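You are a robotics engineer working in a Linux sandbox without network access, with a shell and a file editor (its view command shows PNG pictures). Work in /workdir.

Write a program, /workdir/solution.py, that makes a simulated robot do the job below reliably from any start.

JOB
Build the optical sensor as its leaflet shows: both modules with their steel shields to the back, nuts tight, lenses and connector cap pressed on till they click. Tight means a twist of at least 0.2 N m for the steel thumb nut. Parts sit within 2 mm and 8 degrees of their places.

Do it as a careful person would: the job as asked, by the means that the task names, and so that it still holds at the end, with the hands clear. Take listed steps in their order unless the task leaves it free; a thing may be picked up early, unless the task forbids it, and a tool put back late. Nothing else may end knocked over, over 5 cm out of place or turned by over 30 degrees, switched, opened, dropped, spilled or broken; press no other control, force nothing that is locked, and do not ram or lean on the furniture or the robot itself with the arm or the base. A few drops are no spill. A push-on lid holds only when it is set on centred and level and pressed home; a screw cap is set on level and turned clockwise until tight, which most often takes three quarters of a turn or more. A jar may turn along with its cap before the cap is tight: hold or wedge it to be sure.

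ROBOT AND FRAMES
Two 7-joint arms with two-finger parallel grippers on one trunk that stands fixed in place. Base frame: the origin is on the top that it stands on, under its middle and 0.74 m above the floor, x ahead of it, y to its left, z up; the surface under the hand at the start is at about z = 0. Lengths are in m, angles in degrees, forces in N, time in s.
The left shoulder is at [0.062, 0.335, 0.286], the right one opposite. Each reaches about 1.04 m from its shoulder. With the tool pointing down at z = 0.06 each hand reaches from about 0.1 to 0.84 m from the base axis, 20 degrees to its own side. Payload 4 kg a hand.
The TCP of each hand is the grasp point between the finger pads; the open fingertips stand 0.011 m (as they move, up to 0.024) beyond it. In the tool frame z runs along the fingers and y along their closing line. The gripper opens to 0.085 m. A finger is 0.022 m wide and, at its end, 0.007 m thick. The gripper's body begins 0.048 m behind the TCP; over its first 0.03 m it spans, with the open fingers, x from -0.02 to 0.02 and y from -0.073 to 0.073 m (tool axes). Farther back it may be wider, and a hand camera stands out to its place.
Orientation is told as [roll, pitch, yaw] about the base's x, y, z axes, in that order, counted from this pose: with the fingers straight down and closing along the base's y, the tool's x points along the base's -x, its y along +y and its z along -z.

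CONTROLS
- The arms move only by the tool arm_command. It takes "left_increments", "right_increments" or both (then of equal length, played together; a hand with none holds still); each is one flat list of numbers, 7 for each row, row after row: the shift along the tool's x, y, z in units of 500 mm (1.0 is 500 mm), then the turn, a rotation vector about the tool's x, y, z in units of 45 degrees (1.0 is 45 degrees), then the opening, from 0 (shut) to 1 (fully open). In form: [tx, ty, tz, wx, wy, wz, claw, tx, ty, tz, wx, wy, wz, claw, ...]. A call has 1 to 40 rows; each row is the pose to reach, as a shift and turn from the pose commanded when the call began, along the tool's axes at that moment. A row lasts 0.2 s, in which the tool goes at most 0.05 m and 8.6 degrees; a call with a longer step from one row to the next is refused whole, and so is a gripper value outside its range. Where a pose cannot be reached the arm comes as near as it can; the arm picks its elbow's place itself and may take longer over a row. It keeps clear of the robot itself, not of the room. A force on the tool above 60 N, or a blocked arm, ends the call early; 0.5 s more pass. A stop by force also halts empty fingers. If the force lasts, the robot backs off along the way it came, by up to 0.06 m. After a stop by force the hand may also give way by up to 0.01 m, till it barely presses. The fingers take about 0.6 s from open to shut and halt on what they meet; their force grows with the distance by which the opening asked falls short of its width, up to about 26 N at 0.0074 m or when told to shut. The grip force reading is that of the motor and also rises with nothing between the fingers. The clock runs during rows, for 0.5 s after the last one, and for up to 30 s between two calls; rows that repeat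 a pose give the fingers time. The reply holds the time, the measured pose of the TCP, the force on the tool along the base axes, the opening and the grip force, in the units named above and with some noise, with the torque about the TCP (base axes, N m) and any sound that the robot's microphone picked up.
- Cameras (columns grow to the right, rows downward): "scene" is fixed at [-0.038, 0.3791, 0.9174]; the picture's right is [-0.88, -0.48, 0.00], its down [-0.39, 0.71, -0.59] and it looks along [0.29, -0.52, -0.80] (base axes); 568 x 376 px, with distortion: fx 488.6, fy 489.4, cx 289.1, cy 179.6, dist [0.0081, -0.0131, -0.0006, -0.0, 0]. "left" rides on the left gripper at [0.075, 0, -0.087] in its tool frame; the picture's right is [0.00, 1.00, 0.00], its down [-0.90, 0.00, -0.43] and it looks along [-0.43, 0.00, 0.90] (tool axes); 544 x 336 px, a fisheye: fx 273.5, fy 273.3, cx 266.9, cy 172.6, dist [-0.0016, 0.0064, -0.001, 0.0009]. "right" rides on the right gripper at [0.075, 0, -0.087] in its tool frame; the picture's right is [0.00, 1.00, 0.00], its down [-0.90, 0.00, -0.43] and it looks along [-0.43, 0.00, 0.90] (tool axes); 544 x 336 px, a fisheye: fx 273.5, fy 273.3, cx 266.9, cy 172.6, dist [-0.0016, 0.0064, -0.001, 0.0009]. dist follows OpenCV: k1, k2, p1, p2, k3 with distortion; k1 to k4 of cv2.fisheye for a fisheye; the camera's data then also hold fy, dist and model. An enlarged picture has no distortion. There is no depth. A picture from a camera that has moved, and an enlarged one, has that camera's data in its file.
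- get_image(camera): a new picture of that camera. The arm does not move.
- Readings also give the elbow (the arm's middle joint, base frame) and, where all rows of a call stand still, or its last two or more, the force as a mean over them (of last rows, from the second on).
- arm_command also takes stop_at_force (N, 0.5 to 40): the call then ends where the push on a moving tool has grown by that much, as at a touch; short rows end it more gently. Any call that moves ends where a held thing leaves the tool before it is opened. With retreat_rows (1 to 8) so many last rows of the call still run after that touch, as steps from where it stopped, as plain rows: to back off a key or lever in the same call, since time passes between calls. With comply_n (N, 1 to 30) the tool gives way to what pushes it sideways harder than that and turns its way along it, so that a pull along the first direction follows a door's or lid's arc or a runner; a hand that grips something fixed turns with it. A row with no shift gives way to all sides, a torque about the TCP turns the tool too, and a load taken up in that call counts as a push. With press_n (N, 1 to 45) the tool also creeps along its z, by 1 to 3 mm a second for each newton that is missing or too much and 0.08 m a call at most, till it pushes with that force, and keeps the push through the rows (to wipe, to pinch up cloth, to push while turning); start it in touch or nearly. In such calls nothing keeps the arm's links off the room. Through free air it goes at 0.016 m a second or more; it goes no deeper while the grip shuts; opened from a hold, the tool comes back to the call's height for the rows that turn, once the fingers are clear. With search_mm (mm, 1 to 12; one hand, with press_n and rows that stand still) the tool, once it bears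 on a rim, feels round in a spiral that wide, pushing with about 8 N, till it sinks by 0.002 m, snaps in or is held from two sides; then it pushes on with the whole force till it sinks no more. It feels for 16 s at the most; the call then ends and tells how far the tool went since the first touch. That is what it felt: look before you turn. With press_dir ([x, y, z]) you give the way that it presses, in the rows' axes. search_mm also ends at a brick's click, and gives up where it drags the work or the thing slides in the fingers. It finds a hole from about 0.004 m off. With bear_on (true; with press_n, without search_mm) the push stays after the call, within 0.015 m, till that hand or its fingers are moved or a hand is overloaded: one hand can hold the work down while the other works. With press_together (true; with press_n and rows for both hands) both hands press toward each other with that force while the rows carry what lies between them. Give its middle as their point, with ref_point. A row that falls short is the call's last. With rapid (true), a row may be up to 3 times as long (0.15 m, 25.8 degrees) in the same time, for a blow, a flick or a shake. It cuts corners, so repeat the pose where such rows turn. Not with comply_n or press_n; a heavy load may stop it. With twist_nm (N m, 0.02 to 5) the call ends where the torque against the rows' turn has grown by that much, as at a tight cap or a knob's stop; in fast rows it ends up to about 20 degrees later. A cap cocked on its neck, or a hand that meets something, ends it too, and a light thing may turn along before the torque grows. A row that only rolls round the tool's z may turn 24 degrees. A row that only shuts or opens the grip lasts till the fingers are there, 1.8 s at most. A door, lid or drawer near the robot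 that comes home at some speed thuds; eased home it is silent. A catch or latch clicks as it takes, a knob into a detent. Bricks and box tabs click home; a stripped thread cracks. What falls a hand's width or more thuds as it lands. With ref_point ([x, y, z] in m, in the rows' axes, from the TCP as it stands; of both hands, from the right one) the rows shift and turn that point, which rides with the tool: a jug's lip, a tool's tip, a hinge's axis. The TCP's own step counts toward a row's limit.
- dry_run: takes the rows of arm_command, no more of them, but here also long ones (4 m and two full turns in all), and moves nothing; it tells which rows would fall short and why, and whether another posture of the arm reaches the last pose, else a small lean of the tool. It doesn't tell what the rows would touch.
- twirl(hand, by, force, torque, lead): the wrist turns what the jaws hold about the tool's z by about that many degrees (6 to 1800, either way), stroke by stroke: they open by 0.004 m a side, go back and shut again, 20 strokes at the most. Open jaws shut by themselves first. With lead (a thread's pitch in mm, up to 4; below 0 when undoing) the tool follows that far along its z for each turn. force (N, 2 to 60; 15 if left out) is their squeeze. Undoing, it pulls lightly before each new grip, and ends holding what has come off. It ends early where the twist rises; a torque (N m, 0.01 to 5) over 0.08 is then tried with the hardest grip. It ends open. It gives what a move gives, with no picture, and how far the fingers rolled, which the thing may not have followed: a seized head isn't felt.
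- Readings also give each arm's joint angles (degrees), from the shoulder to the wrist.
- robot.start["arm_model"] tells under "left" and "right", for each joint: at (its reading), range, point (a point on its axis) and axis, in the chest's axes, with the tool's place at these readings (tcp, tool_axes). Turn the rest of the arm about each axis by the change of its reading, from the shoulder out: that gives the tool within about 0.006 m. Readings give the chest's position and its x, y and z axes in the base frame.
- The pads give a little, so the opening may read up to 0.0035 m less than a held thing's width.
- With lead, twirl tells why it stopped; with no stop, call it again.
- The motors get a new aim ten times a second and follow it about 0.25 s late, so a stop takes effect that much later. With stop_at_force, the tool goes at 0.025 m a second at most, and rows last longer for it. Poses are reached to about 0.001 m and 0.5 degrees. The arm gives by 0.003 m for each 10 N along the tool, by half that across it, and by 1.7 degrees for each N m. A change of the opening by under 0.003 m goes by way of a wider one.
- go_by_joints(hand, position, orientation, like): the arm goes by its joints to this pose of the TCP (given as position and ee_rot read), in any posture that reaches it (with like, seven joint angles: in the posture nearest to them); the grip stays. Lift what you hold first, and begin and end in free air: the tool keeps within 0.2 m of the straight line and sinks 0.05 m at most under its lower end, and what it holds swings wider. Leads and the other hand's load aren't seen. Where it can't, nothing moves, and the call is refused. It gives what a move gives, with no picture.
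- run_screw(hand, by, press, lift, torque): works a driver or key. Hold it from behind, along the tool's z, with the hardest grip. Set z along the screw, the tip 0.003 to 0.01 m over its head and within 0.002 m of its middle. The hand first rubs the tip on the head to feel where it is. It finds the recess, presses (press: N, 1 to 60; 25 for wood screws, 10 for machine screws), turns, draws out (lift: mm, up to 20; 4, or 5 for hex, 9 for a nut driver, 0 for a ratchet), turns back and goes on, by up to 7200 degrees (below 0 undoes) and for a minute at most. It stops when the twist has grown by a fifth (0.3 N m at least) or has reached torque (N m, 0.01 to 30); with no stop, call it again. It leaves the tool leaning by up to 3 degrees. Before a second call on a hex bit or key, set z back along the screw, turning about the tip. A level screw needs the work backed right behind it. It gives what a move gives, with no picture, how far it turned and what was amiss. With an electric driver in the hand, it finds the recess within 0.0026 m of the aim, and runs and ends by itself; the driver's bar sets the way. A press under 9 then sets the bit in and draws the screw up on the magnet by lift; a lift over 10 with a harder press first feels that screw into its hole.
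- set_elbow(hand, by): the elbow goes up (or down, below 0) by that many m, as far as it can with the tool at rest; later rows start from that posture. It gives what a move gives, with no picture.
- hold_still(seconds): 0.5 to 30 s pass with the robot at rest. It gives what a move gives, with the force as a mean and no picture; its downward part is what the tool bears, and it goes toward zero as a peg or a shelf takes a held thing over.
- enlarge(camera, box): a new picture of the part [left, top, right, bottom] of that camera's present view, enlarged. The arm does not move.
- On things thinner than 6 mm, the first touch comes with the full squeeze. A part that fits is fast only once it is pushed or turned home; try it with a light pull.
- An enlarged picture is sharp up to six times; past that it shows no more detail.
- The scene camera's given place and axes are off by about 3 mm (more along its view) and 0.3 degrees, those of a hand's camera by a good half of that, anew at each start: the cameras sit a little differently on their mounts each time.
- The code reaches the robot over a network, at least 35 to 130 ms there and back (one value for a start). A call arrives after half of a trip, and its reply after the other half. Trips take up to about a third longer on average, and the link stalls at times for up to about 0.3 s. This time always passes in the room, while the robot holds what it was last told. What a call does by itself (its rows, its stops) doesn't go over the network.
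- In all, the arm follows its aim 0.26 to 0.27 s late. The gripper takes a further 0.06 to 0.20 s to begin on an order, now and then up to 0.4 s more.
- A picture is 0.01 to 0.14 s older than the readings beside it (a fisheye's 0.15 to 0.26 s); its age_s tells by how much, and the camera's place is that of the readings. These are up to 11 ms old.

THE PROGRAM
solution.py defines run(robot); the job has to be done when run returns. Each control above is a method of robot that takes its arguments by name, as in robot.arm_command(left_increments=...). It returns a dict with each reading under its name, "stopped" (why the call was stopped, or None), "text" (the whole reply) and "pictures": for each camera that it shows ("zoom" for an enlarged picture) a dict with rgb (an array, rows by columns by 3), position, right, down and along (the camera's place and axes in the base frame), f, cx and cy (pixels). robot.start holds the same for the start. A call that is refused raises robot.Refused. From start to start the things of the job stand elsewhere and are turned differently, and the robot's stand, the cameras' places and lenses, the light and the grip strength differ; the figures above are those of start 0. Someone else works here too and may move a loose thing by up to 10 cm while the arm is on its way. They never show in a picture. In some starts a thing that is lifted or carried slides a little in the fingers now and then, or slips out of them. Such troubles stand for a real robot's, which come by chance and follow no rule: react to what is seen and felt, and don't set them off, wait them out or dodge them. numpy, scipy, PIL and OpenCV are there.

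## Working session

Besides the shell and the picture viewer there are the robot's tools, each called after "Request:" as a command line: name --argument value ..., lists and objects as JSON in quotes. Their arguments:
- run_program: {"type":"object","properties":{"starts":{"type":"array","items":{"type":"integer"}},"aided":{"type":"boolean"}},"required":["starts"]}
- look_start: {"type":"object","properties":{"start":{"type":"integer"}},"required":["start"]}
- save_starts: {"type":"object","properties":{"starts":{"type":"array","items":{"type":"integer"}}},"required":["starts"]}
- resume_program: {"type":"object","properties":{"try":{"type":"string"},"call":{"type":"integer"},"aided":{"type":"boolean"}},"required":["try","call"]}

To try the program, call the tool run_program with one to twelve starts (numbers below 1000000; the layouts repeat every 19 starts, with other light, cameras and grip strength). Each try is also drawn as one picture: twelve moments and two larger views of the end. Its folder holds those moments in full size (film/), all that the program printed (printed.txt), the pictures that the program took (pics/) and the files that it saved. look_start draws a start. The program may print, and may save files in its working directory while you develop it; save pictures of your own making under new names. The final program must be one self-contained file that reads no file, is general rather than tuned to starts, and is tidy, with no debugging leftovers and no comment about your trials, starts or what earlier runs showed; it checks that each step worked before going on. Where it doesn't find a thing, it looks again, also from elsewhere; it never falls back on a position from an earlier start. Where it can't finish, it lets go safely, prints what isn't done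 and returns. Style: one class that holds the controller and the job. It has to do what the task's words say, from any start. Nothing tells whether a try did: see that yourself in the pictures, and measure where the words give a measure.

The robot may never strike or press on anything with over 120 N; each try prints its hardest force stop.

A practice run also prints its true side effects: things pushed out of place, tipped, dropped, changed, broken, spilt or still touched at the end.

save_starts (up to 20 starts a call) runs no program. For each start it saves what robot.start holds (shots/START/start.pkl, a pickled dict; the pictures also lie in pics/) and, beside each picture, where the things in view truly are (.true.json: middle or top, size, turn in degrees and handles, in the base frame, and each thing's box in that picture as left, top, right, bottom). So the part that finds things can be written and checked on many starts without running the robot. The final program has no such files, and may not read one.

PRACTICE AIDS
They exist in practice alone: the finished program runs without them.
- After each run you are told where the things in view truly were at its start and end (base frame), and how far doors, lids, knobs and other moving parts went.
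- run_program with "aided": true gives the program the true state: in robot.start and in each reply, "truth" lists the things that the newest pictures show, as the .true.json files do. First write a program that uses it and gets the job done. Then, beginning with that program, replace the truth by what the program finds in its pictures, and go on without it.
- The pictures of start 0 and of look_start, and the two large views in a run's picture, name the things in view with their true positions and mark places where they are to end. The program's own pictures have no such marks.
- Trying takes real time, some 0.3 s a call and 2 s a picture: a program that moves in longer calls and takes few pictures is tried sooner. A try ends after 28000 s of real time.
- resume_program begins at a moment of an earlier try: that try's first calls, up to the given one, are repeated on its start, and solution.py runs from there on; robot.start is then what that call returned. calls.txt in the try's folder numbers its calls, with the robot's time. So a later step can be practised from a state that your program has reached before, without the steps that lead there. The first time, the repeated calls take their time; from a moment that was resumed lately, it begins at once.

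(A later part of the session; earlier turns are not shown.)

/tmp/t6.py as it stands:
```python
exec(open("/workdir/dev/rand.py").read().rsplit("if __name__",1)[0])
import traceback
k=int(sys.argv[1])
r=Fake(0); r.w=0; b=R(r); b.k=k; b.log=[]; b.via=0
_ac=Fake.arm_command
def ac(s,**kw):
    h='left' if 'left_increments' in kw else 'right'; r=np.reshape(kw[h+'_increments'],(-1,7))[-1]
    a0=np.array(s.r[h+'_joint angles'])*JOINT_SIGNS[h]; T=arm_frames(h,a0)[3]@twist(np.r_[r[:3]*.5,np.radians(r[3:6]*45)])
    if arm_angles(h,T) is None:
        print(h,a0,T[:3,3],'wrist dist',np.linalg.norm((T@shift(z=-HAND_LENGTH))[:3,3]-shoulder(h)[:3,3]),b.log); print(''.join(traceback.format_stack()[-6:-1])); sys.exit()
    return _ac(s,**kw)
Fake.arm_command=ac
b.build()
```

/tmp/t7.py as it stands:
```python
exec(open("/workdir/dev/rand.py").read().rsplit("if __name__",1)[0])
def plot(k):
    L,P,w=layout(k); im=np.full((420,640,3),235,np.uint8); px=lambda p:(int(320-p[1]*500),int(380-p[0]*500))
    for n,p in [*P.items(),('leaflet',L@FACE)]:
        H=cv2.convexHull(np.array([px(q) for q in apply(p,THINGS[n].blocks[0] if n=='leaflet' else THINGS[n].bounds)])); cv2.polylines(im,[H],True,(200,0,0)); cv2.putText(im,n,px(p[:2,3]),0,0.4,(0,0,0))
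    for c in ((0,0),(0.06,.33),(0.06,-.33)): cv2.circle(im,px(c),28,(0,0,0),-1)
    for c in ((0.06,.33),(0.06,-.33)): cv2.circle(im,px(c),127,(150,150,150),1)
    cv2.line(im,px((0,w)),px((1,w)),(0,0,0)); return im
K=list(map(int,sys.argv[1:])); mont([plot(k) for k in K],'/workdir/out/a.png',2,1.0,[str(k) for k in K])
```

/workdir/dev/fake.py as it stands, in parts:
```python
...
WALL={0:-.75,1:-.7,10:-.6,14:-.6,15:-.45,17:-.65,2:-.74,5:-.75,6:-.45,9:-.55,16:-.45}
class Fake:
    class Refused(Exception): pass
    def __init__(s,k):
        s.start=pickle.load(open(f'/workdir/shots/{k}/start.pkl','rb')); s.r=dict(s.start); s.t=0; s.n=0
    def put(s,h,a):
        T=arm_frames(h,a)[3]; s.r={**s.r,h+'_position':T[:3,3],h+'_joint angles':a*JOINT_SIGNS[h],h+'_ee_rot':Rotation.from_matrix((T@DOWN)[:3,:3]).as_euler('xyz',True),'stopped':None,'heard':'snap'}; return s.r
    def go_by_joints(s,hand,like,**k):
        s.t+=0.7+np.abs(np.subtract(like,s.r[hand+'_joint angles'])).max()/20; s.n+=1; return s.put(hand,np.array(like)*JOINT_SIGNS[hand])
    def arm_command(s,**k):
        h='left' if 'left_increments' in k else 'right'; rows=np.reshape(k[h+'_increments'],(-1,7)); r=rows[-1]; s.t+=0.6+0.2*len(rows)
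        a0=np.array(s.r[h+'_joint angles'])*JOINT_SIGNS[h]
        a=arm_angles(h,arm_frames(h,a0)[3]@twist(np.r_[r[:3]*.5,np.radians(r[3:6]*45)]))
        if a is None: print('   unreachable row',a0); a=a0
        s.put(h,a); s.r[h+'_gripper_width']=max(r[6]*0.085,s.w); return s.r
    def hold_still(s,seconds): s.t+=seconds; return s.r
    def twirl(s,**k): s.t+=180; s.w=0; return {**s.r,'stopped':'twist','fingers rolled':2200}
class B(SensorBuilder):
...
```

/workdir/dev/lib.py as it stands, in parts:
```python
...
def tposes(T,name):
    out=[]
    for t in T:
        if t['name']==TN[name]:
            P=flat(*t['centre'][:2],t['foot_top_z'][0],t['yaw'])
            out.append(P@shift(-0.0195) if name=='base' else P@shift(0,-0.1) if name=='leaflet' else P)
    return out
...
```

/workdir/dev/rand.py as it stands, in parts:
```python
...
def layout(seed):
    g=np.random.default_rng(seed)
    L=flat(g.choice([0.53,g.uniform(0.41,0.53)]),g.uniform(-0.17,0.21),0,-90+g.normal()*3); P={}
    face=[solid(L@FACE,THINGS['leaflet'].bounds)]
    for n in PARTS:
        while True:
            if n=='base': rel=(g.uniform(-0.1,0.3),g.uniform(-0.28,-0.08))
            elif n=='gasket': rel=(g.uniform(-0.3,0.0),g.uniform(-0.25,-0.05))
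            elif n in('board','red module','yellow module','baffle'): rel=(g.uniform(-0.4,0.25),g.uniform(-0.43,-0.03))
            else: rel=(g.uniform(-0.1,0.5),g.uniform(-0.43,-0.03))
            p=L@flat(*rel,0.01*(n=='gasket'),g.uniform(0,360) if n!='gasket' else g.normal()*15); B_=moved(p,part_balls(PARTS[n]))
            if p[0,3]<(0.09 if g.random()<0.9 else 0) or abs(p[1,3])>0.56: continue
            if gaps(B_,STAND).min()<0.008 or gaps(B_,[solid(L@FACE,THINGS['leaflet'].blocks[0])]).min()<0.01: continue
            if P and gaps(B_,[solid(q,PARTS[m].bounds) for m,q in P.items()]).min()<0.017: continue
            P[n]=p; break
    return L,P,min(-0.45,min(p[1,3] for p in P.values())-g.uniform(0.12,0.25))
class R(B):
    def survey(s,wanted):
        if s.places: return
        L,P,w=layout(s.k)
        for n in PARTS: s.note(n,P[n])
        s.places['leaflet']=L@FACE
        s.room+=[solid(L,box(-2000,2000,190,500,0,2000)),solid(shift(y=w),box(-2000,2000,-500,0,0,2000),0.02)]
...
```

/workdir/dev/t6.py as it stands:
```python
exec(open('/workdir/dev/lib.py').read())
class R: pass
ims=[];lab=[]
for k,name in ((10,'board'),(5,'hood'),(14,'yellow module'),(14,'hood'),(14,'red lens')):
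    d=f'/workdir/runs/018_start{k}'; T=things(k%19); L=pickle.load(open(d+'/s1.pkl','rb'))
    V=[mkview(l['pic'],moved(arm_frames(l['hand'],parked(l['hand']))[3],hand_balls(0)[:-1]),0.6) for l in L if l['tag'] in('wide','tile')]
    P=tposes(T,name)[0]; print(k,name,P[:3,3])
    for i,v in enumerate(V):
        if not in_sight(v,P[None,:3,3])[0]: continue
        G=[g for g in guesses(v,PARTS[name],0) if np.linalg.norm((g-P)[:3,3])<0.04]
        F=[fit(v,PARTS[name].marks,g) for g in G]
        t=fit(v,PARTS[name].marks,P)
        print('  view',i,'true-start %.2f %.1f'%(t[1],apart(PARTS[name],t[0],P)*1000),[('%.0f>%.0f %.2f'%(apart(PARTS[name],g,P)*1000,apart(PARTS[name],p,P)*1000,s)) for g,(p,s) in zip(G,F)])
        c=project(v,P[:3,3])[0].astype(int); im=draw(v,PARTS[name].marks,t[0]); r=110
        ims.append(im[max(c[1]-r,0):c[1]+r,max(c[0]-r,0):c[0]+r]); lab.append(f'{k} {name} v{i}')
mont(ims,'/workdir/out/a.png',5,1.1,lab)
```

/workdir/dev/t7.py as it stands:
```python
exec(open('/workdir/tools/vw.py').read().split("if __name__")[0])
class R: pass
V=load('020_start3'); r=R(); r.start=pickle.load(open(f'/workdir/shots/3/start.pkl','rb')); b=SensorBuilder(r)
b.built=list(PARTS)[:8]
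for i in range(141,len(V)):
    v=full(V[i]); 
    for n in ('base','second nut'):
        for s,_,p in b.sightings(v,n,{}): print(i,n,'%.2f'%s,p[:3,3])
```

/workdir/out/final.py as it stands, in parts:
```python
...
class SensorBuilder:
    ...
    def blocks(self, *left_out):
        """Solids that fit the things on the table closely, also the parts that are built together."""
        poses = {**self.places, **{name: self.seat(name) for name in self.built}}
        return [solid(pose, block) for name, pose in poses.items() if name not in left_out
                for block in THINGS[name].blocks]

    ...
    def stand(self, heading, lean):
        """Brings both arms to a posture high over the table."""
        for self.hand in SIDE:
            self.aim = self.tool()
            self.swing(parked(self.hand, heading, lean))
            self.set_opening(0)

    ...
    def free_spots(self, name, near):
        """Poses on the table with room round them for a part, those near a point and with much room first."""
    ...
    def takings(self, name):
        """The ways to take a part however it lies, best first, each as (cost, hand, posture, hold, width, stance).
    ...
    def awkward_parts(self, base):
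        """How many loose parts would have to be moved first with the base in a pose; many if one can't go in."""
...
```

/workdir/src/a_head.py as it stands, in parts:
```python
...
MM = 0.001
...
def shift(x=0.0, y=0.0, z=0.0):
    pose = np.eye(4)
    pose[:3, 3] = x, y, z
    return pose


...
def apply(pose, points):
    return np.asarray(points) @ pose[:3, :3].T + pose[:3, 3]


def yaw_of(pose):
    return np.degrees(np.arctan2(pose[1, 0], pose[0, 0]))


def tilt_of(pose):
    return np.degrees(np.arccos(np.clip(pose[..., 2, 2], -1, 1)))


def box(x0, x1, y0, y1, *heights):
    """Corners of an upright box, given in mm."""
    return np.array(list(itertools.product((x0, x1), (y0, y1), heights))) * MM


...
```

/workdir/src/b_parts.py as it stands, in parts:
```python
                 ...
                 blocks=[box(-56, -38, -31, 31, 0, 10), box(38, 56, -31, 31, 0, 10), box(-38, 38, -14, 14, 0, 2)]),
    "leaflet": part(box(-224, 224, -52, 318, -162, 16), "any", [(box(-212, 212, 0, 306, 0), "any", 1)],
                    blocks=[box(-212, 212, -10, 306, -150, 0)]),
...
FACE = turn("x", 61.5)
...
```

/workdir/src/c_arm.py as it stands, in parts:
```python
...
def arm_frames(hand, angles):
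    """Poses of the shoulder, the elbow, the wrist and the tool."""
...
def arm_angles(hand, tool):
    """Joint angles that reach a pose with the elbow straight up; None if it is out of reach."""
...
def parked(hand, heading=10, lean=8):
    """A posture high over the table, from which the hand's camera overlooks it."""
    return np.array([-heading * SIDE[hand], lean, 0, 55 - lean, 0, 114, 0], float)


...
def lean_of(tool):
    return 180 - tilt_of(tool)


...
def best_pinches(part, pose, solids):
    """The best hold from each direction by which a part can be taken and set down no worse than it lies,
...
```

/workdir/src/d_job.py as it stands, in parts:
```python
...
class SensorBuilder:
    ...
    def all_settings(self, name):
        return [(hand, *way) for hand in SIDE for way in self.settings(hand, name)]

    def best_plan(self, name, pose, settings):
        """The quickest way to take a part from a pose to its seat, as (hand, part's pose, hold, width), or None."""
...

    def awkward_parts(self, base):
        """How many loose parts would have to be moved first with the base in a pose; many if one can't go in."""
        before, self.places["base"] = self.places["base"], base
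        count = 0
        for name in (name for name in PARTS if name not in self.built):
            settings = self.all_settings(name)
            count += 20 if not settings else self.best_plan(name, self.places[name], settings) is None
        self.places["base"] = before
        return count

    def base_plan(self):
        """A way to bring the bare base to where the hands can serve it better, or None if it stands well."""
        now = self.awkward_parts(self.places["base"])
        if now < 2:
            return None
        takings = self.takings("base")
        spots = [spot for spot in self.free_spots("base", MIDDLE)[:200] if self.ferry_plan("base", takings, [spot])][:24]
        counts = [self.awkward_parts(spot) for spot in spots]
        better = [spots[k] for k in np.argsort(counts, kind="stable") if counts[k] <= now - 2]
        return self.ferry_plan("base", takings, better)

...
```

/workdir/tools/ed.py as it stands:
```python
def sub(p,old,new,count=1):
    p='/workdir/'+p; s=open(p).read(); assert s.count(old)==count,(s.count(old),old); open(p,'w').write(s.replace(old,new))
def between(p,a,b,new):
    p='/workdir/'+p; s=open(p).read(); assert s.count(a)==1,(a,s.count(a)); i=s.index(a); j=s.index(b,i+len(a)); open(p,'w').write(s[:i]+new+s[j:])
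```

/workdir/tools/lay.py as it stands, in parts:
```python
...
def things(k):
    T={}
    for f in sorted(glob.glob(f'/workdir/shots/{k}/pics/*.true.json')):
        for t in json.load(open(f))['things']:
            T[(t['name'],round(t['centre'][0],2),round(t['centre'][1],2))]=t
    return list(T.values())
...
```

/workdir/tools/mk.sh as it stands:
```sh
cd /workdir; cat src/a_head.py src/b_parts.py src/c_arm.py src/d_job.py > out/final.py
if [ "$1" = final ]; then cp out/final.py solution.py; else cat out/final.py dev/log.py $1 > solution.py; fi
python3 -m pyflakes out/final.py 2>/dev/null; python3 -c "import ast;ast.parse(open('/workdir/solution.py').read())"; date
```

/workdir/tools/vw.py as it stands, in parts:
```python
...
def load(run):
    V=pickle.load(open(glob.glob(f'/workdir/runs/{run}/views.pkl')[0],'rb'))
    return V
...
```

View /workdir/out/a.png

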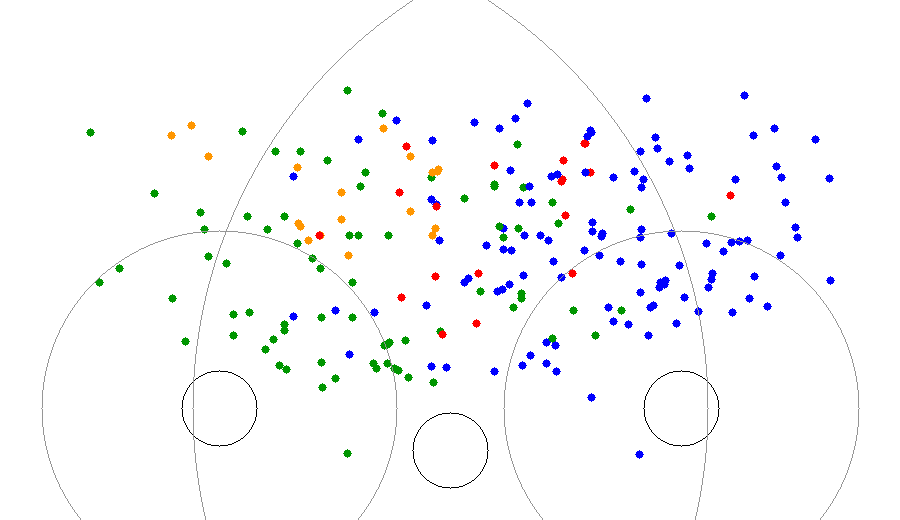

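```bash
cd /workdir && cat out/rand_?.txt | wc -l;  cat out/rand_?.txt | grep "Setback" | cut -c1-300; pkill -f dev/rand.py; cat > /tmp/t9.py <<'E'
exec(open("/workdir/dev/fake.py").read().rsplit("if __name__",1)[0])
for k in range(19):
    r=Fake(k); r.w=0; b=B(r); b.k=k; b.log=[]; b.via=0; b.stand(10,8); b.survey([])
    base=b.places['base']
    print(k,[b.awkward_parts(shift(x=d*MM)@base) for d in (0,6,12,20)],flush=True)
E
timeout 550 python3 /tmp/t9.py
```

```text
38
26 cpu 66 [base R~15 0.28,0.12 t0] R R R [yellow module [yellow module [yellow module [yellow module [yellow module [yellow module [yellow module [yellow module [yellow module {'Setback: no hand can get at the yellow module': 9, 'Not built in: yellow module, baffle, hood, first nut, second nut, red 
30 cpu 44 [base R 0.40,0.19 t0] R [board R~30 0.22,-0.30 t0] L L R R R {'Setback: no hand can reach the place of the first nut': 9, 'Not built in: first nut, second nut, red lens, yellow lens, cap': 1}
15 cpu 80 [gasket R 0.30,0.14 t0] L R R R R R R R R R {'   unreachable row': 27, "Setback: the board doesn't go in": 9, 'Not built in: board, red module, yellow module, baffle, hood, first nut, second nut, red lens, yellow lens, cap': 1}
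0 [1, 1, 1, 1]
1 [41, 41, 21, 21]
2 [3, 3, 3, 3]
3 [3, 3, 3, 3]
4 [0, 0, 0, 0]
5 [21, 21, 21, 21]
6 [1, 1, 1, 2]
7 [6, 6, 6, 6]
8 [1, 1, 2, 21]
9 [1, 2, 2, 22]
10 [3, 3, 3, 23]
11 [1, 1, 21, 21]
12 [0, 20, 20, 20]
13 [1, 1, 1, 1]
14 [3, 3, 3, 3]
15 [2, 2, 2, 2]
16 [1, 1, 1, 21]
17 [22, 23, 23, 23]
18 [4, 4, 4, 4]
```

```bash
cd /workdir && cat > /tmp/t10.py <<'E'
exec(open('/workdir/dev/lib.py').read())
for d in sorted(glob.glob('/workdir/runs/02[36]_*')+glob.glob('/workdir/runs/03*')):
    F=sorted(glob.glob(d+'/state*.pkl'))
    if not F: continue
    k=int(d.split('start')[1]); S=pickle.load(open(F[0],'rb'))
    if 'leaflet' not in S['places']: continue
    L=tposes(things(k%19),'leaflet')[0]@FACE
    pts=np.array([(-.212,0,0),(.212,0,0),(-.212,.2,0),(.212,.2,0)])
    print(k,k%19,np.round(apply(np.linalg.inv(L)@S['places']['leaflet'],pts)[:,2]*1000,1),end=' | ')
t=[t for t in things(5) if 'leaf' in t['name']][0]; print(t)
E
python3 /tmp/t10.py
```

```text
12 12 [-4.2 -2.2 -4.2 -2.2] | 16 16 [-2.1 -1.1 -2.1 -1.1] | 4 4 [-3.1 -2.2 -3.1 -2.2] | 9 9 [1.4 2.2 1.4 2.2] | 38 0 [-0.6 -1.4 -0.6 -1.4] | 39 1 [-3.1 -2.  -3.1 -2. ] | 40 2 [-1.8  0.7 -1.8  0.7] | 41 3 [-1.2 -1.  -1.2 -1. ] | 42 4 [-1.9 -1.  -1.9 -1. ] | 44 6 [-1.3 -3.7 -1.3 -3.7] | 45 7 [-2.6 -0.7 -2.6 -0.7] | 50 12 [-4.5 -2.4 -4.5 -2.4] | 52 14 [-1.  -3.5 -1.  -3.5] | 54 16 [-1.2 -1.7 -1.2 -1.7] | 55 17 [-2.2 -0.6 -2.2 -0.6] | 57 0 [ 0.4 -1.8  0.4 -1.8] | 59 2 [-3.1  1.4 -3.   1.4] | 64 7 [-2.3 -1.  -2.3 -1. ] | 55 17 [-2.3 -0.6 -2.3 -0.6] | 61 4 [-4.7 -3.8 -4.7 -3.8] | 62 5 [-4.  -1.5 -4.  -1.5] | 63 6 [-0.8 -2.1 -0.8 -2.1] | 65 8 [-3.7 -3.2 -3.7 -3.2] | 68 11 [-2.6 -4.3 -2.6 -4.3] | 69 12 [-3.4 -1.  -3.4 -1. ] | 70 13 [-2.7 -4.6 -2.7 -4.6] | 74 17 [-1.9 -1.8 -1.9 -1.8] | {'name': 'sensor leaflet', 'centre':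 [0.63, -0.157, 0.133], 'size': [0.42, 0.193, 0.265], 'yaw': -88.0, 'tilt': 0, 'foot_top_z': [0.0, 0.265], 'box': [128, 1, 313, 201]}
```

```bash
cd /workdir && python3 - <<'E'
import sys; sys.path.insert(0,'tools')
from ed import *
between('src/d_job.py','    def awkward_parts(self, base):','    def base_plan','''    def awkward_parts(self, base):
        """How many loose parts would have to be moved first with the base in a pose; many if one barely goes in."""
        before, count = self.places["base"], 0
        for name in (name for name in PARTS if name not in self.built):
            settings = []
            for error in (0, 0.008, -0.005):
                self.places["base"] = shift(x=error) @ base
                settings.append(self.all_settings(name))
            count += 20 if not all(settings) else self.best_plan(name, self.places[name], settings[0]) is None
        self.places["base"] = before
        return count

''')
sub('src/b_parts.py','box(-224, 224, -52, 318, -162, 16)','box(-224, 224, -52, 318, -162, 9)')
sub('dev/rand.py',"or abs(p[1,3])>0.56: continue","or abs(p[1,3])>0.56 or np.hypot(p[0,3]-0.06,abs(p[1,3])-0.33)<0.1: continue")
sub('dev/fake.py',"a=arm_angles(h,arm_frames(h,a0)[3]@twist","a=loose_angles(h,arm_frames(h,a0)[3]@twist")
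sub('dev/fake.py',"class Fake:","""_s=open('/workdir/src/c_arm.py').read(); exec(_s[_s.index('def arm_angles'):_s.index('def parked(')].replace('arm_angles','loose_angles').replace('0.255','0.243').replace('0.72','0.733').replace('> 120','> 175').replace('> 168','> 175').replace('114.5','117').replace('not 8 <','not 1 <'))
class Fake:""")
E
sh tools/mk.sh; (python3 dev/rand.py "range(0,160,2)" > out/rand_a.txt 2>&1 &); (python3 dev/rand.py "range(1,160,2)" > out/rand_b.txt 2>&1 &); sleep 575; cat out/rand_?.txt | wc -l
```

```text
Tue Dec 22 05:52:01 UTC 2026
19
```

```bash
sleep 578; cat /workdir/out/rand_?.txt | wc -l
```

```text
31
```

```bash
sleep 578; cat /workdir/out/rand_?.txt | wc -l; grep -h "{" /workdir/out/rand_?.txt | cut -c1-350; ps aux | grep rand.py | head -3
```

```text
42
18 cpu 115 R R R R [baffle L~15 0.16,-0.10 t0] R [hood R~30 0.32,-0.12 t0] R [first nut L~15 0.14,0.00 t0] R L R R L {'   unreachable row': 2}
32 cpu 114 R R L [yellow module L~15 0.20,-0.28 t0] L L [hood [hood [hood [hood [hood [hood [hood [hood [hood {'Setback: no hand can get at the hood': 9, 'Not built in: hood, first nut, second nut, red lens, yellow lens, cap': 1}
agent     9521  0.0  0.0   4320  2688 ?        S    06:20   0:00 grep rand.py
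```

```bash
cd /workdir; cat out/rand_?.txt | awk '{printf "%s:%s ",$1,$3}'; echo; cat > /tmp/t11.py <<'E'
exec(open("/workdir/dev/rand.py").read().rsplit("if __name__",1)[0])
r=Fake(0); r.w=0; b=R(r); b.k=32; b.log=[]; b.via=0
b.stand(10,8); b.survey([]); n='hood'
for m in ('gasket','board','red module','yellow module','baffle'): b.built.append(m); del b.places[m]
P=list(best_pinches(PARTS[n],b.places[n],b.blocks(n))); T=b.takings(n)
print(b.places[n][:2,3],yaw_of(b.places[n]),len(P),len(T),[round(lean_of(b.places[n]@p[1])) for p in P])
for t in T: print(t[:3],lean_of(b.places[n]@t[3]),tilt_of(t[5]))
F=b.free_spots(n,b.places[n][:2,3]); print(len(F))
E
python3 /tmp/t11.py; python3 /tmp/t7.py 32 18; sed -i 's/if arm_angles(h,T) is None/if loose_angles(h,T) is None/' /tmp/t6.py; timeout 400 python3 /tmp/t6.py 18
```

```text
0:91 2:88 4:13 6:129 8:94 10:5 12:114 14:13 16:107 18:115 20:17 22:76 24:101 26:123 28:118 30:133 32:114 34:122 36:14 38:85 1:113 3:6 5:27 7:11 9:9 11:91 13:8 15:127 17:13 19:34 21:130 23:139 25:93 27:91 29:75 31:13 33:115 35:103 37:166 39:40 41:121 43:191 
[ 0.12 -0.5 ] 135.7815464982007 14 0 [45, 30, 15, 0, 15, 30, 45, 45, 30, 15, 0, 15, 30, 45]
1504
left [-68.52  70.71   0.    23.95  -0.    85.34 -68.52] [ 0.32 -0.33  0.19] wrist dist 0.7418239137800877 ['R', 'R', 'R', 'R', '[baffle', 'L~15', '0.16,-0.10 t0]', 'R', '[hood', 'R~30', '0.32,-0.12 t0]', 'R', '[first nut', 'L~15', '0.14,0.00 t0]', 'R']
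  File "<string>", line 722, in mount
  File "<string>", line 694, in fetch
  File "<string>", line 337, in calibrate
  File "<string>", line 68, in move
  File "<string>", line 45, in call
```

View /workdir/out/a.png

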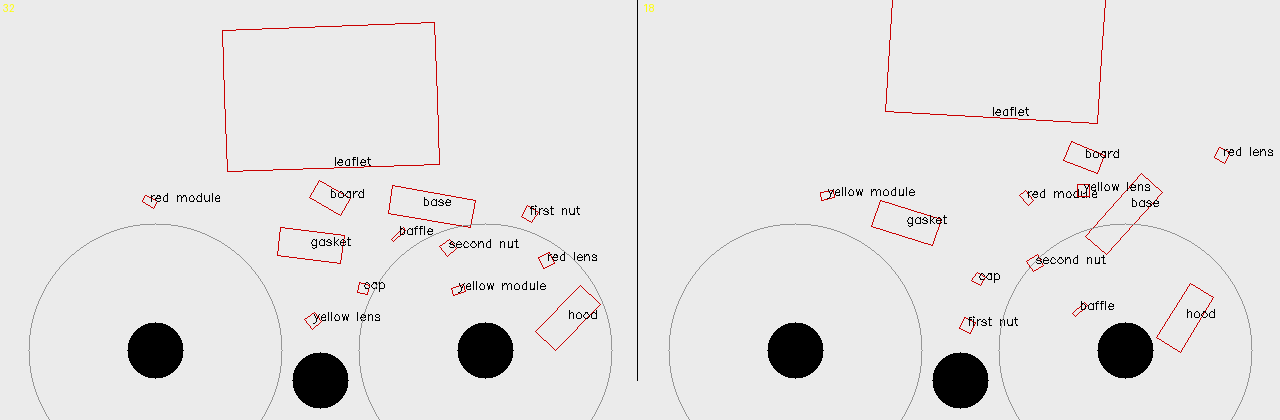

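```bash
cd /workdir; pkill -f dev/rand.py; cat out/rand_?.txt | wc -l; grep -h "Setback" out/rand_?.txt | cut -c1-200; sh tools/mk.sh; python3 -c "print([(s,s%19) for s in (72,73,75,76,77,78,79,80,81,87,88,93)])"
```

```text
45
32 cpu 114 R R L [yellow module L~15 0.20,-0.28 t0] L L [hood [hood [hood [hood [hood [hood [hood [hood [hood {'Setback: no hand can get at the hood': 9, 'Not built in: hood, first nut, second nut, re
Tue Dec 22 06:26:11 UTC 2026
[(72, 15), (73, 16), (75, 18), (76, 0), (77, 1), (78, 2), (79, 3), (80, 4), (81, 5), (87, 11), (88, 12), (93, 17)]
```

Request:
run_program --starts '[72,73,75,76,77,78,79,80,81,87,88,93]'

```text
start 72: the program ran to its end; ended at 1035 s after 420 calls; force stops 0; side effects: none; picture: runs/032_start72/film.png
truly, at the start (base frame, m): sensor base middle [0.44, 0.08, 0.028], turned 70.0 degrees; orange gasket middle [0.449, 0.398, 0.013], turned -72.0 degrees; circuit board middle [0.24, 0.502, 0.006], turned -128.0 degrees; light baffle middle [0.317, -0.098, 0.009], turned 44.0 degrees; sensor hood middle [0.118, 0.005, 0.015], turned -123.0 degrees; red emitter module middle [0.455, 0.297, 0.005], turned 5.0 degrees; yellow receiver module middle [0.196, 0.286, 0.005], turned 48.0 degrees; red lens barrel middle [0.393, -0.153, 0.009], turned -46.0 degrees; steel thumb nut middle [0.473, -0.094, 0.008], turned 47.0 degrees; yellow lens barrel middle [0.453, -0.201, 0.009], turned 3.0 degrees; steel thumb nut middle [0.197, 0.108, 0.008], turned 0.0 degrees; connector cap middle [0.292, -0.052, 0.009], turned -99.0 degrees; sensor leaflet middle [0.63, 0.156, 0.133], turned -91.0 degrees; gasket rest middle [0.449, 0.398, 0.005], turned -72.0 degrees
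truly, at the end (base frame, m): sensor base middle [0.439, 0.079, 0.028], turned 70.0 degrees; orange gasket middle [0.432, 0.06, 0.01], turned -110.0 degrees; circuit board middle [0.432, 0.061, 0.018], turned 70.0 degrees; light baffle middle [0.432, 0.061, 0.029], turned 70.0 degrees; sensor hood middle [0.432, 0.061, 0.028], turned 69.0 degrees; red emitter module middle [0.425, 0.044, 0.025], turned 69.0 degrees; yellow receiver module middle [0.439, 0.079, 0.025], turned 70.0 degrees; red lens barrel middle [0.426, 0.043, 0.048], turned -44.0 degrees; steel thumb nut middle [0.45, 0.11, 0.05], turned 19.0 degrees; yellow lens barrel middle [0.439, 0.078, 0.048], turned 26.0 degrees; steel thumb nut middle [0.414, 0.012, 0.05], turned -6.0 degrees; connector cap middle [0.462, 0.143, 0.021], turned -74.0 degrees
The sensor is built.

start 73: the program ran to its end; ended at 1559 s after 596 calls; force stops 0; side effects: none; picture: runs/032_start73/film.png
truly, at the start (base frame, m): sensor base middle [0.366, 0.025, 0.028], turned 19.0 degrees; orange gasket middle [0.419, 0.345, 0.013], turned -86.0 degrees; circuit board middle [0.453, 0.513, 0.006], turned -139.0 degrees; light baffle middle [0.339, 0.356, 0.009], turned 146.0 degrees; sensor hood middle [0.149, -0.15, 0.015], turned -146.0 degrees; red emitter module middle [0.307, 0.144, 0.005], turned -4.0 degrees; yellow receiver module middle [0.295, 0.218, 0.005], turned 8.0 degrees; red lens barrel middle [0.12, 0.026, 0.009], turned -109.0 degrees; steel thumb nut middle [0.444, 0.131, 0.008], turned -70.0 degrees; yellow lens barrel middle [0.4, -0.086, 0.009], turned -173.0 degrees; steel thumb nut middle [0.24, -0.02, 0.008], turned 79.0 degrees; connector cap middle [0.285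, -0.088, 0.009], turned 105.0 degrees; sensor leaflet middle [0.594, 0.201, 0.133], turned -96.0 degrees; gasket rest middle [0.419, 0.345, 0.005], turned -86.0 degrees
truly, at the end (base frame, m): sensor base middle [0.365, 0.024, 0.028], turned 18.0 degrees; orange gasket middle [0.346, 0.018, 0.01], turned -161.0 degrees; circuit board middle [0.346, 0.017, 0.018], turned 18.0 degrees; light baffle middle [0.346, 0.017, 0.029], turned -162.0 degrees; sensor hood middle [0.346, 0.017, 0.028], turned 19.0 degrees; red emitter module middle [0.328, 0.011, 0.025], turned 18.0 degrees; yellow receiver module middle [0.364, 0.023, 0.025], turned 19.0 degrees; red lens barrel middle [0.328, 0.011, 0.048], turned -78.0 degrees; steel thumb nut middle [0.395, 0.034, 0.05], turned -104.0 degrees; yellow lens barrel middle [0.364, 0.023, 0.048], turned 179.0 degrees; steel thumb nut middle [0.297, 0.001, 0.05], turned 11.0 degrees; connector cap middle [0.43, 0.045, 0.021], turned 127.0 degrees
Setback: the gasket has left the fingers
Setback: the gasket has left the fingers
Setback: the second nut isn't where it was
Setback: the red lens has left the fingers
Setback: the red lens has left the fingers
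The sensor is built.

start 75: the program ran to its end; ended at 1335 s after 527 calls; force stops 0; side effects: none; picture: runs/032_start75/film.png
truly, at the start (base frame, m): sensor base middle [0.259, -0.022, 0.028], turned 69.0 degrees; orange gasket middle [0.329, 0.155, 0.013], turned -109.0 degrees; circuit board middle [0.158, 0.252, 0.006], turned -86.0 degrees; light baffle middle [0.201, -0.245, 0.009], turned -104.0 degrees; sensor hood middle [0.396, -0.194, 0.015], turned 85.0 degrees; red emitter module middle [0.089, 0.182, 0.005], turned -45.0 degrees; yellow receiver module middle [0.113, 0.073, 0.005], turned 150.0 degrees; red lens barrel middle [0.242, -0.308, 0.009], turned -28.0 degrees; steel thumb nut middle [0.298, -0.413, 0.008], turned -174.0 degrees; yellow lens barrel middle [0.278, -0.472, 0.009], turned -128.0 degrees; steel thumb nut middle [0.313, -0.203, 0.008], turned -14.0 degrees; connector cap middle [0.232, -0.369, 0.009], turned -36.0 degrees; sensor leaflet middle [0.574, 0.068, 0.133], turned -91.0 degrees; gasket rest middle [0.329, 0.155, 0.005], turned -109.0 degrees
truly, at the end (base frame, m): sensor base middle [0.257, -0.022, 0.028], turned 69.0 degrees; orange gasket middle [0.251, -0.041, 0.01], turned -111.0 degrees; circuit board middle [0.25, -0.04, 0.018], turned 69.0 degrees; light baffle middle [0.251, -0.04, 0.029], turned -111.0 degrees; sensor hood middle [0.25, -0.041, 0.028], turned 69.0 degrees; red lens barrel middle [0.243, -0.058, 0.048], turned 12.0 degrees; steel thumb nut middle [0.269, 0.008, 0.05], turned 62.0 degrees; yellow lens barrel middle [0.257, -0.023, 0.048], turned -39.0 degrees; steel thumb nut middle [0.231, -0.089, 0.05], turned -70.0 degrees; connector cap middle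 [0.282, 0.042, 0.021], turned -39.0 degrees
Setback: the hood has left the fingers
Setback: the second nut has left the fingers
The sensor is built.

start 76: the program ran to its end; ended at 1112 s after 448 calls; force stops 0; side effects: none; picture: runs/032_start76/film.png
truly, at the start (base frame, m): sensor base middle [0.372, -0.174, 0.028], turned -137.0 degrees; orange gasket middle [0.307, 0.025, 0.013], turned -100.0 degrees; circuit board middle [0.334, 0.237, 0.006], turned -51.0 degrees; light baffle middle [0.377, 0.128, 0.009], turned 164.0 degrees; sensor hood middle [0.459, -0.464, 0.015], turned -134.0 degrees; red emitter module middle [0.216, -0.102, 0.005], turned 159.0 degrees; yellow receiver module middle [0.103, 0.059, 0.005], turned 103.0 degrees; red lens barrel middle [0.232, -0.299, 0.009], turned -30.0 degrees; steel thumb nut middle [0.299, -0.425, 0.008], turned 6.0 degrees; yellow lens barrel middle [0.446, -0.294, 0.009], turned 39.0 degrees; steel thumb nut middle [0.153, -0.138, 0.008], turned 122.0 degrees; connector cap middle [0.18, -0.255, 0.009], turned 157.0 degrees; gasket rest middle [0.307, 0.025, 0.005], turned -100.0 degrees; sensor leaflet middle [0.633, -0.108, 0.133], turned -90.0 degrees
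truly, at the end (base frame, m): sensor base middle [0.371, -0.172, 0.028], turned -139.0 degrees; orange gasket middle [0.386, -0.159, 0.01], turned -139.0 degrees; circuit board middle [0.385, -0.159, 0.018], turned -139.0 degrees; light baffle middle [0.385, -0.16, 0.029], turned -139.0 degrees; sensor hood middle [0.385, -0.159, 0.028], turned -139.0 degrees; red emitter module middle [0.4, -0.147, 0.025], turned -139.0 degrees; yellow receiver module middle [0.371, -0.172, 0.025], turned -139.0 degrees; red lens barrel middle [0.399, -0.146, 0.048], turned -21.0 degrees; steel thumb nut middle [0.425, -0.125, 0.05], turned 30.0 degrees; yellow lens barrel middle [0.371, -0.171, 0.048], turned 40.0 degrees; steel thumb nut middle [0.346, -0.193, 0.05], turned 96.0 degrees; connector cap middle [0.319, -0.217, 0.021], turned -159.0 degrees
Setback: the hood isn't where it was
The sensor is built.

start 77: the program ran to its end; ended at 1167 s after 472 calls; force stops 0; side effects: none; picture: runs/032_start77/film.png
truly, at the start (base frame, m): sensor base middle [0.163, -0.03, 0.028], turned 156.0 degrees; orange gasket middle [0.278, 0.145, 0.013], turned -80.0 degrees; circuit board middle [0.102, 0.163, 0.006], turned -133.0 degrees; light baffle middle [0.39, 0.026, 0.009], turned 67.0 degrees; sensor hood middle [0.325, -0.204, 0.015], turned 157.0 degrees; red emitter module middle [0.144, 0.264, 0.005], turned -50.0 degrees; yellow receiver module middle [0.151, 0.09, 0.005], turned -82.0 degrees; red lens barrel middle [0.123, -0.138, 0.009], turned -87.0 degrees; steel thumb nut middle [0.317, -0.076, 0.008], turned 72.0 degrees; yellow lens barrel middle [0.204, -0.287, 0.009], turned -99.0 degrees; steel thumb nut middle [0.203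, -0.227, 0.008], turned -48.0 degrees; connector cap middle [0.248, -0.435, 0.009], turned 122.0 degrees; sensor leaflet middle [0.533, -0.083, 0.133], turned -90.0 degrees; gasket rest middle [0.278, 0.145, 0.005], turned -80.0 degrees
truly, at the end (base frame, m): sensor base middle [0.224, -0.03, 0.028], turned -149.0 degrees; orange gasket middle [0.241, -0.019, 0.01], turned -150.0 degrees; circuit board middle [0.241, -0.02, 0.018], turned -150.0 degrees; light baffle middle [0.241, -0.02, 0.029], turned 30.0 degrees; sensor hood middle [0.241, -0.02, 0.028], turned -150.0 degrees; red emitter module middle [0.257, -0.01, 0.025], turned -150.0 degrees; yellow receiver module middle [0.224, -0.029, 0.025], turned -150.0 degrees; red lens barrel middle [0.258, -0.01, 0.048], turned -76.0 degrees; steel thumb nut middle [0.285, 0.006, 0.05], turned 77.0 degrees; yellow lens barrel middle [0.225, -0.029, 0.048], turned -35.0 degrees; steel thumb nut middle [0.196, -0.047, 0.05], turned -88.0 degrees; connector cap middle [0.165, -0.065, 0.021], turned 64.0 degrees
Setback: the board isn't where it was
The sensor is built.

start 78: the program ran to its end; ended at 1150 s after 440 calls; force stops 0; side effects: none; picture: runs/032_start78/film.png
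truly, at the start (base frame, m): sensor base middle [0.378, -0.415, 0.028], turned -45.0 degrees; orange gasket middle [0.46, 0.095, 0.013], turned -117.0 degrees; circuit board middle [0.169, 0.014, 0.006], turned 93.0 degrees; light baffle middle [0.379, -0.064, 0.009], turned 54.0 degrees; sensor hood middle [0.456, -0.2, 0.015], turned 111.0 degrees; red emitter module middle [0.353, -0.147, 0.005], turned -162.0 degrees; yellow receiver module middle [0.115, 0.233, 0.005], turned 162.0 degrees; red lens barrel middle [0.164, -0.283, 0.009], turned 69.0 degrees; steel thumb nut middle [0.242, -0.544, 0.008], turned -68.0 degrees; yellow lens barrel middle [0.184, -0.234, 0.009], turned 145.0 degrees; steel thumb nut middle [0.309, -0.218, 0.008], turned 15.0 degrees; connector cap middle [0.459, -0.07, 0.009], turned 149.0 degrees; gasket rest middle [0.46, 0.095, 0.005], turned -117.0 degrees; sensor leaflet middle [0.635, -0.104, 0.133], turned -90.0 degrees
truly, at the end (base frame, m): sensor base middle [0.379, -0.413, 0.028], turned -45.0 degrees; orange gasket middle [0.366, -0.4, 0.01], turned 135.0 degrees; circuit board middle [0.366, -0.399, 0.018], turned -45.0 degrees; light baffle middle [0.365, -0.399, 0.029], turned -45.0 degrees; sensor hood middle [0.366, -0.399, 0.028], turned -45.0 degrees; red emitter module middle [0.352, -0.385, 0.025], turned -45.0 degrees; yellow receiver module middle [0.379, -0.413, 0.025], turned -46.0 degrees; red lens barrel middle [0.352, -0.386, 0.048], turned 78.0 degrees; steel thumb nut middle [0.402, -0.436, 0.05], turned -73.0 degrees; yellow lens barrel middle [0.379, -0.413, 0.048], turned 139.0 degrees; steel thumb nut middle [0.328, -0.363, 0.05], turned -32.0 degrees; connector cap middle [0.427, -0.462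, 0.021], turned 118.0 degrees
Setback: the board has left the fingers
The sensor is built.

start 79: the program ran to its end; ended at 1068 s after 422 calls; force stops 0; side effects: none; picture: runs/032_start79/film.png
truly, at the start (base frame, m): sensor base middle [0.41, -0.082, 0.028], turned -79.0 degrees; orange gasket middle [0.307, 0.185, 0.013], turned -75.0 degrees; circuit board middle [0.171, 0.236, 0.006], turned -83.0 degrees; light baffle middle [0.306, 0.088, 0.009], turned 120.0 degrees; sensor hood middle [0.265, -0.274, 0.015], turned 31.0 degrees; red emitter module middle [0.315, 0.351, 0.005], turned 51.0 degrees; yellow receiver module middle [0.116, 0.08, 0.005], turned -179.0 degrees; red lens barrel middle [0.3, 0.015, 0.009], turned 169.0 degrees; steel thumb nut middle [0.354, -0.479, 0.008], turned 10.0 degrees; yellow lens barrel middle [0.296, -0.402, 0.009], turned -82.0 degrees; steel thumb nut middle [0.252, -0.375, 0.008], turned -4.0 degrees; connector cap middle [0.245, -0.027, 0.009], turned 63.0 degrees; sensor leaflet middle [0.587, 0.027, 0.133], turned -90.0 degrees; gasket rest middle [0.307, 0.185, 0.005], turned -75.0 degrees
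truly, at the end (base frame, m): sensor base middle [0.409, -0.081, 0.028], turned -80.0 degrees; orange gasket middle [0.405, -0.062, 0.01], turned -79.0 degrees; circuit board middle [0.405, -0.062, 0.018], turned -79.0 degrees; light baffle middle [0.405, -0.062, 0.029], turned 101.0 degrees; sensor hood middle [0.405, -0.063, 0.028], turned -79.0 degrees; red emitter module middle [0.401, -0.044, 0.025], turned -79.0 degrees; yellow receiver module middle [0.409, -0.081, 0.025], turned -79.0 degrees; red lens barrel middle [0.401, -0.044, 0.048], turned 171.0 degrees; steel thumb nut middle [0.396, -0.011, 0.05], turned 7.0 degrees; yellow lens barrel middle [0.408, -0.081, 0.048], turned -24.0 degrees; steel thumb nut middle [0.415, -0.113, 0.05], turned -32.0 degrees; connector cap middle [0.421, -0.149, 0.021], turned 61.0 degrees
The sensor is built.

start 80: the program ran to its end; ended at 936 s after 378 calls; force stops 0; side effects: none; picture: runs/032_start80/film.png
truly, at the start (base frame, m): sensor base middle [0.429, -0.176, 0.028], turned 119.0 degrees; orange gasket middle [0.396, 0.025, 0.013], turned -90.0 degrees; circuit board middle [0.481, 0.097, 0.006], turned -109.0 degrees; light baffle middle [0.307, 0.131, 0.009], turned 58.0 degrees; sensor hood middle [0.112, -0.152, 0.015], turned 41.0 degrees; red emitter module middle [0.223, -0.102, 0.005], turned 122.0 degrees; yellow receiver module middle [0.117, 0.105, 0.005], turned 83.0 degrees; red lens barrel middle [0.506, -0.42, 0.009], turned -173.0 degrees; steel thumb nut middle [0.405, -0.466, 0.008], turned -112.0 degrees; yellow lens barrel middle [0.24, -0.3, 0.009], turned 83.0 degrees; steel thumb nut middle [0.27, -0.243, 0.008], turned -96.0 degrees; connector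 cap middle [0.269, -0.148, 0.009], turned -122.0 degrees; gasket rest middle [0.396, 0.025, 0.005], turned -90.0 degrees; sensor leaflet middle [0.632, -0.149, 0.133], turned -90.0 degrees
truly, at the end (base frame, m): sensor base middle [0.429, -0.177, 0.028], turned 119.0 degrees; orange gasket middle [0.438, -0.194, 0.01], turned -61.0 degrees; circuit board middle [0.439, -0.193, 0.018], turned 119.0 degrees; light baffle middle [0.439, -0.193, 0.029], turned -61.0 degrees; sensor hood middle [0.439, -0.193, 0.028], turned 119.0 degrees; red emitter module middle [0.448, -0.21, 0.025], turned 119.0 degrees; yellow receiver module middle [0.429, -0.176, 0.025], turned 119.0 degrees; red lens barrel middle [0.448, -0.21, 0.048], turned -128.0 degrees; steel thumb nut middle [0.413, -0.148, 0.05], turned -126.0 degrees; yellow lens barrel middle [0.43, -0.177, 0.048], turned 113.0 degrees; steel thumb nut middle [0.464, -0.239, 0.05], turned -101.0 degrees; connector cap middle [0.395, -0.117, 0.021], turned -118.0 degrees
The sensor is built.

start 81: the program ran to its end; ended at 1371 s after 547 calls; force stops 0; side effects: none; picture: runs/032_start81/film.png
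truly, at the start (base frame, m): sensor base middle [0.419, -0.191, 0.028], turned 177.0 degrees; orange gasket middle [0.398, 0.018, 0.013], turned -55.0 degrees; circuit board middle [0.514, 0.147, 0.006], turned -144.0 degrees; light baffle middle [0.375, -0.105, 0.009], turned 46.0 degrees; sensor hood middle [0.198, -0.355, 0.015], turned 74.0 degrees; red emitter module middle [0.153, 0.087, 0.005], turned 38.0 degrees; yellow receiver module middle [0.239, 0.14, 0.005], turned 148.0 degrees; red lens barrel middle [0.315, -0.274, 0.009], turned -106.0 degrees; steel thumb nut middle [0.495, -0.11, 0.008], turned -152.0 degrees; yellow lens barrel middle [0.431, -0.296, 0.009], turned -151.0 degrees; steel thumb nut middle [0.388, -0.542, 0.008], turned -2.0 degrees; connector cap middle [0.375, -0.274, 0.009], turned 155.0 degrees; sensor leaflet middle [0.63, -0.157, 0.133], turned -88.0 degrees; gasket rest middle [0.398, 0.018, 0.005], turned -55.0 degrees
truly, at the end (base frame, m): sensor base middle [0.419, -0.192, 0.028], turned 177.0 degrees; orange gasket middle [0.439, -0.193, 0.01], turned -2.0 degrees; circuit board middle [0.438, -0.194, 0.018], turned 177.0 degrees; light baffle middle [0.438, -0.194, 0.029], turned -2.0 degrees; sensor hood middle [0.439, -0.194, 0.028], turned 178.0 degrees; red emitter module middle [0.457, -0.195, 0.025], turned 177.0 degrees; yellow receiver module middle [0.42, -0.193, 0.025], turned 177.0 degrees; red lens barrel middle [0.458, -0.195, 0.048], turned -94.0 degrees; steel thumb nut middle [0.49, -0.196, 0.05], turned 170.0 degrees; yellow lens barrel middle [0.42, -0.193, 0.048], turned -139.0 degrees; steel thumb nut middle [0.387, -0.191, 0.05], turned 63.0 degrees; connector cap middle [0.351, -0.189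, 0.021], turned 166.0 degrees
Setback: the gasket has left the fingers
Setback: the gasket has left the fingers
Setback: the red module isn't where it was
Setback: the yellow module has left the fingers
The sensor is built.

start 87: the program ran to its end; ended at 996 s after 390 calls; force stops 0; side effects: none; picture: runs/032_start87/film.png
truly, at the start (base frame, m): sensor base middle [0.433, -0.163, 0.028], turned -2.0 degrees; orange gasket middle [0.419, 0.057, 0.013], turned -90.0 degrees; circuit board middle [0.376, -0.064, 0.006], turned 62.0 degrees; light baffle middle [0.426, 0.213, 0.009], turned -57.0 degrees; sensor hood middle [0.304, -0.496, 0.015], turned 18.0 degrees; red emitter module middle [0.343, -0.258, 0.005], turned -122.0 degrees; yellow receiver module middle [0.274, 0.196, 0.005], turned 148.0 degrees; red lens barrel middle [0.412, -0.314, 0.009], turned 165.0 degrees; steel thumb nut middle [0.386, -0.408, 0.008], turned -122.0 degrees; yellow lens barrel middle [0.243, -0.374, 0.009], turned 166.0 degrees; steel thumb nut middle [0.351, 0.019, 0.008], turned -7.0 degrees; connector cap middle [0.309, -0.317, 0.009], turned 52.0 degrees; gasket rest middle [0.419, 0.057, 0.005], turned -90.0 degrees; sensor leaflet middle [0.632, -0.149, 0.133], turned -90.0 degrees
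truly, at the end (base frame, m): sensor base middle [0.434, -0.162, 0.028], turned -2.0 degrees; orange gasket middle [0.414, -0.162, 0.01], turned 178.0 degrees; circuit board middle [0.415, -0.161, 0.018], turned -2.0 degrees; light baffle middle [0.414, -0.161, 0.029], turned -2.0 degrees; sensor hood middle [0.415, -0.161, 0.028], turned -2.0 degrees; red emitter module middle [0.396, -0.161, 0.025], turned -2.0 degrees; yellow receiver module middle [0.434, -0.162, 0.025], turned -2.0 degrees; red lens barrel middle [0.396, -0.16, 0.048], turned -145.0 degrees; steel thumb nut middle [0.467, -0.164, 0.05], turned -79.0 degrees; yellow lens barrel middle [0.434, -0.162, 0.048], turned -130.0 degrees; steel thumb nut middle [0.363, -0.16, 0.05], turned -52.0 degrees; connector cap middle [0.503, -0.165, 0.021], turned 51.0 degrees
The sensor is built.

start 88: the program ran to its end; ended at 967 s after 386 calls; force stops 0; side effects: none; picture: runs/032_start88/film.png
truly, at the start (base frame, m): sensor base middle [0.367, -0.169, 0.028], turned -148.0 degrees; orange gasket middle [0.368, 0.155, 0.013], turned -100.0 degrees; circuit board middle [0.199, -0.176, 0.006], turned 154.0 degrees; light baffle middle [0.18, 0.236, 0.009], turned -60.0 degrees; sensor hood middle [0.389, -0.474, 0.015], turned 116.0 degrees; red emitter module middle [0.319, -0.07, 0.005], turned -168.0 degrees; yellow receiver module middle [0.359, -0.021, 0.005], turned -139.0 degrees; red lens barrel middle [0.225, -0.272, 0.009], turned 152.0 degrees; steel thumb nut middle [0.421, -0.339, 0.008], turned 136.0 degrees; yellow lens barrel middle [0.502, -0.28, 0.009], turned -128.0 degrees; steel thumb nut middle [0.264, -0.328, 0.008], turned 177.0 degrees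; connector cap middle [0.304, -0.272, 0.009], turned 92.0 degrees; sensor leaflet middle [0.579, 0.004, 0.133], turned -92.0 degrees; gasket rest middle [0.368, 0.155, 0.005], turned -100.0 degrees
truly, at the end (base frame, m): sensor base middle [0.366, -0.167, 0.028], turned -149.0 degrees; orange gasket middle [0.382, -0.158, 0.01], turned -149.0 degrees; circuit board middle [0.383, -0.157, 0.018], turned -148.0 degrees; light baffle middle [0.383, -0.157, 0.029], turned -148.0 degrees; sensor hood middle [0.383, -0.157, 0.028], turned -149.0 degrees; red emitter module middle [0.399, -0.147, 0.025], turned -148.0 degrees; yellow receiver module middle [0.367, -0.167, 0.025], turned -148.0 degrees; red lens barrel middle [0.399, -0.147, 0.048], turned -176.0 degrees; steel thumb nut middle [0.338, -0.184, 0.05], turned 113.0 degrees; yellow lens barrel middle [0.367, -0.167, 0.048], turned -48.0 degrees; steel thumb nut middle [0.427, -0.13, 0.05], turned 176.0 degrees; connector cap middle [0.307, -0.203, 0.021], turned 76.0 degrees
The sensor is built.

start 93: the program ran to its end; ended at 1439 s after 549 calls; force stops 0; side effects: none; picture: runs/032_start93/film.png
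truly, at the start (base frame, m): sensor base middle [0.183, 0.019, 0.028], turned 24.0 degrees; orange gasket middle [0.34, 0.056, 0.013], turned -67.0 degrees; circuit board middle [-0.005, 0.147, 0.006], turned 29.0 degrees; light baffle middle [0.125, 0.183, 0.009], turned 113.0 degrees; sensor hood middle [0.305, -0.216, 0.015], turned -74.0 degrees; red emitter module middle [0.124, 0.109, 0.005], turned 88.0 degrees; yellow receiver module middle [0.259, 0.185, 0.005], turned -154.0 degrees; red lens barrel middle [0.237, -0.085, 0.009], turned 154.0 degrees; steel thumb nut middle [0.307, -0.107, 0.008], turned 63.0 degrees; yellow lens barrel middle [-0.007, -0.27, 0.009], turned -13.0 degrees; steel thumb nut middle [0.353, -0.117, 0.008], turned -170.0 degrees; connector cap middle [0.218, -0.335, 0.009], turned -60.0 degrees; sensor leaflet middle [0.532, -0.049, 0.133], turned -90.0 degrees; gasket rest middle [0.34, 0.056, 0.005], turned -67.0 degrees
truly, at the end (base frame, m): sensor base middle [0.187, 0.026, 0.028], turned -121.0 degrees; orange gasket middle [0.198, 0.043, 0.01], turned -121.0 degrees; light baffle middle [0.197, 0.043, 0.029], turned 59.0 degrees; sensor hood middle [0.197, 0.044, 0.028], turned -121.0 degrees; red emitter module middle [0.207, 0.059, 0.025], turned -121.0 degrees; yellow receiver module middle [0.188, 0.027, 0.025], turned -121.0 degrees; red lens barrel middle [0.207, 0.06, 0.048], turned -180.0 degrees; steel thumb nut middle [0.224, 0.087, 0.05], turned 112.0 degrees; yellow lens barrel middle [0.187, 0.028, 0.048], turned 74.0 degrees; steel thumb nut middle [0.17, -0.002, 0.05], turned 143.0 degrees; connector cap middle [0.151, -0.032, 0.021], turned 0.0 degrees
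Setback: the base has left the fingers
Setback: the board isn't where it was
Setback: the first nut isn't where it was
The sensor is built.
```

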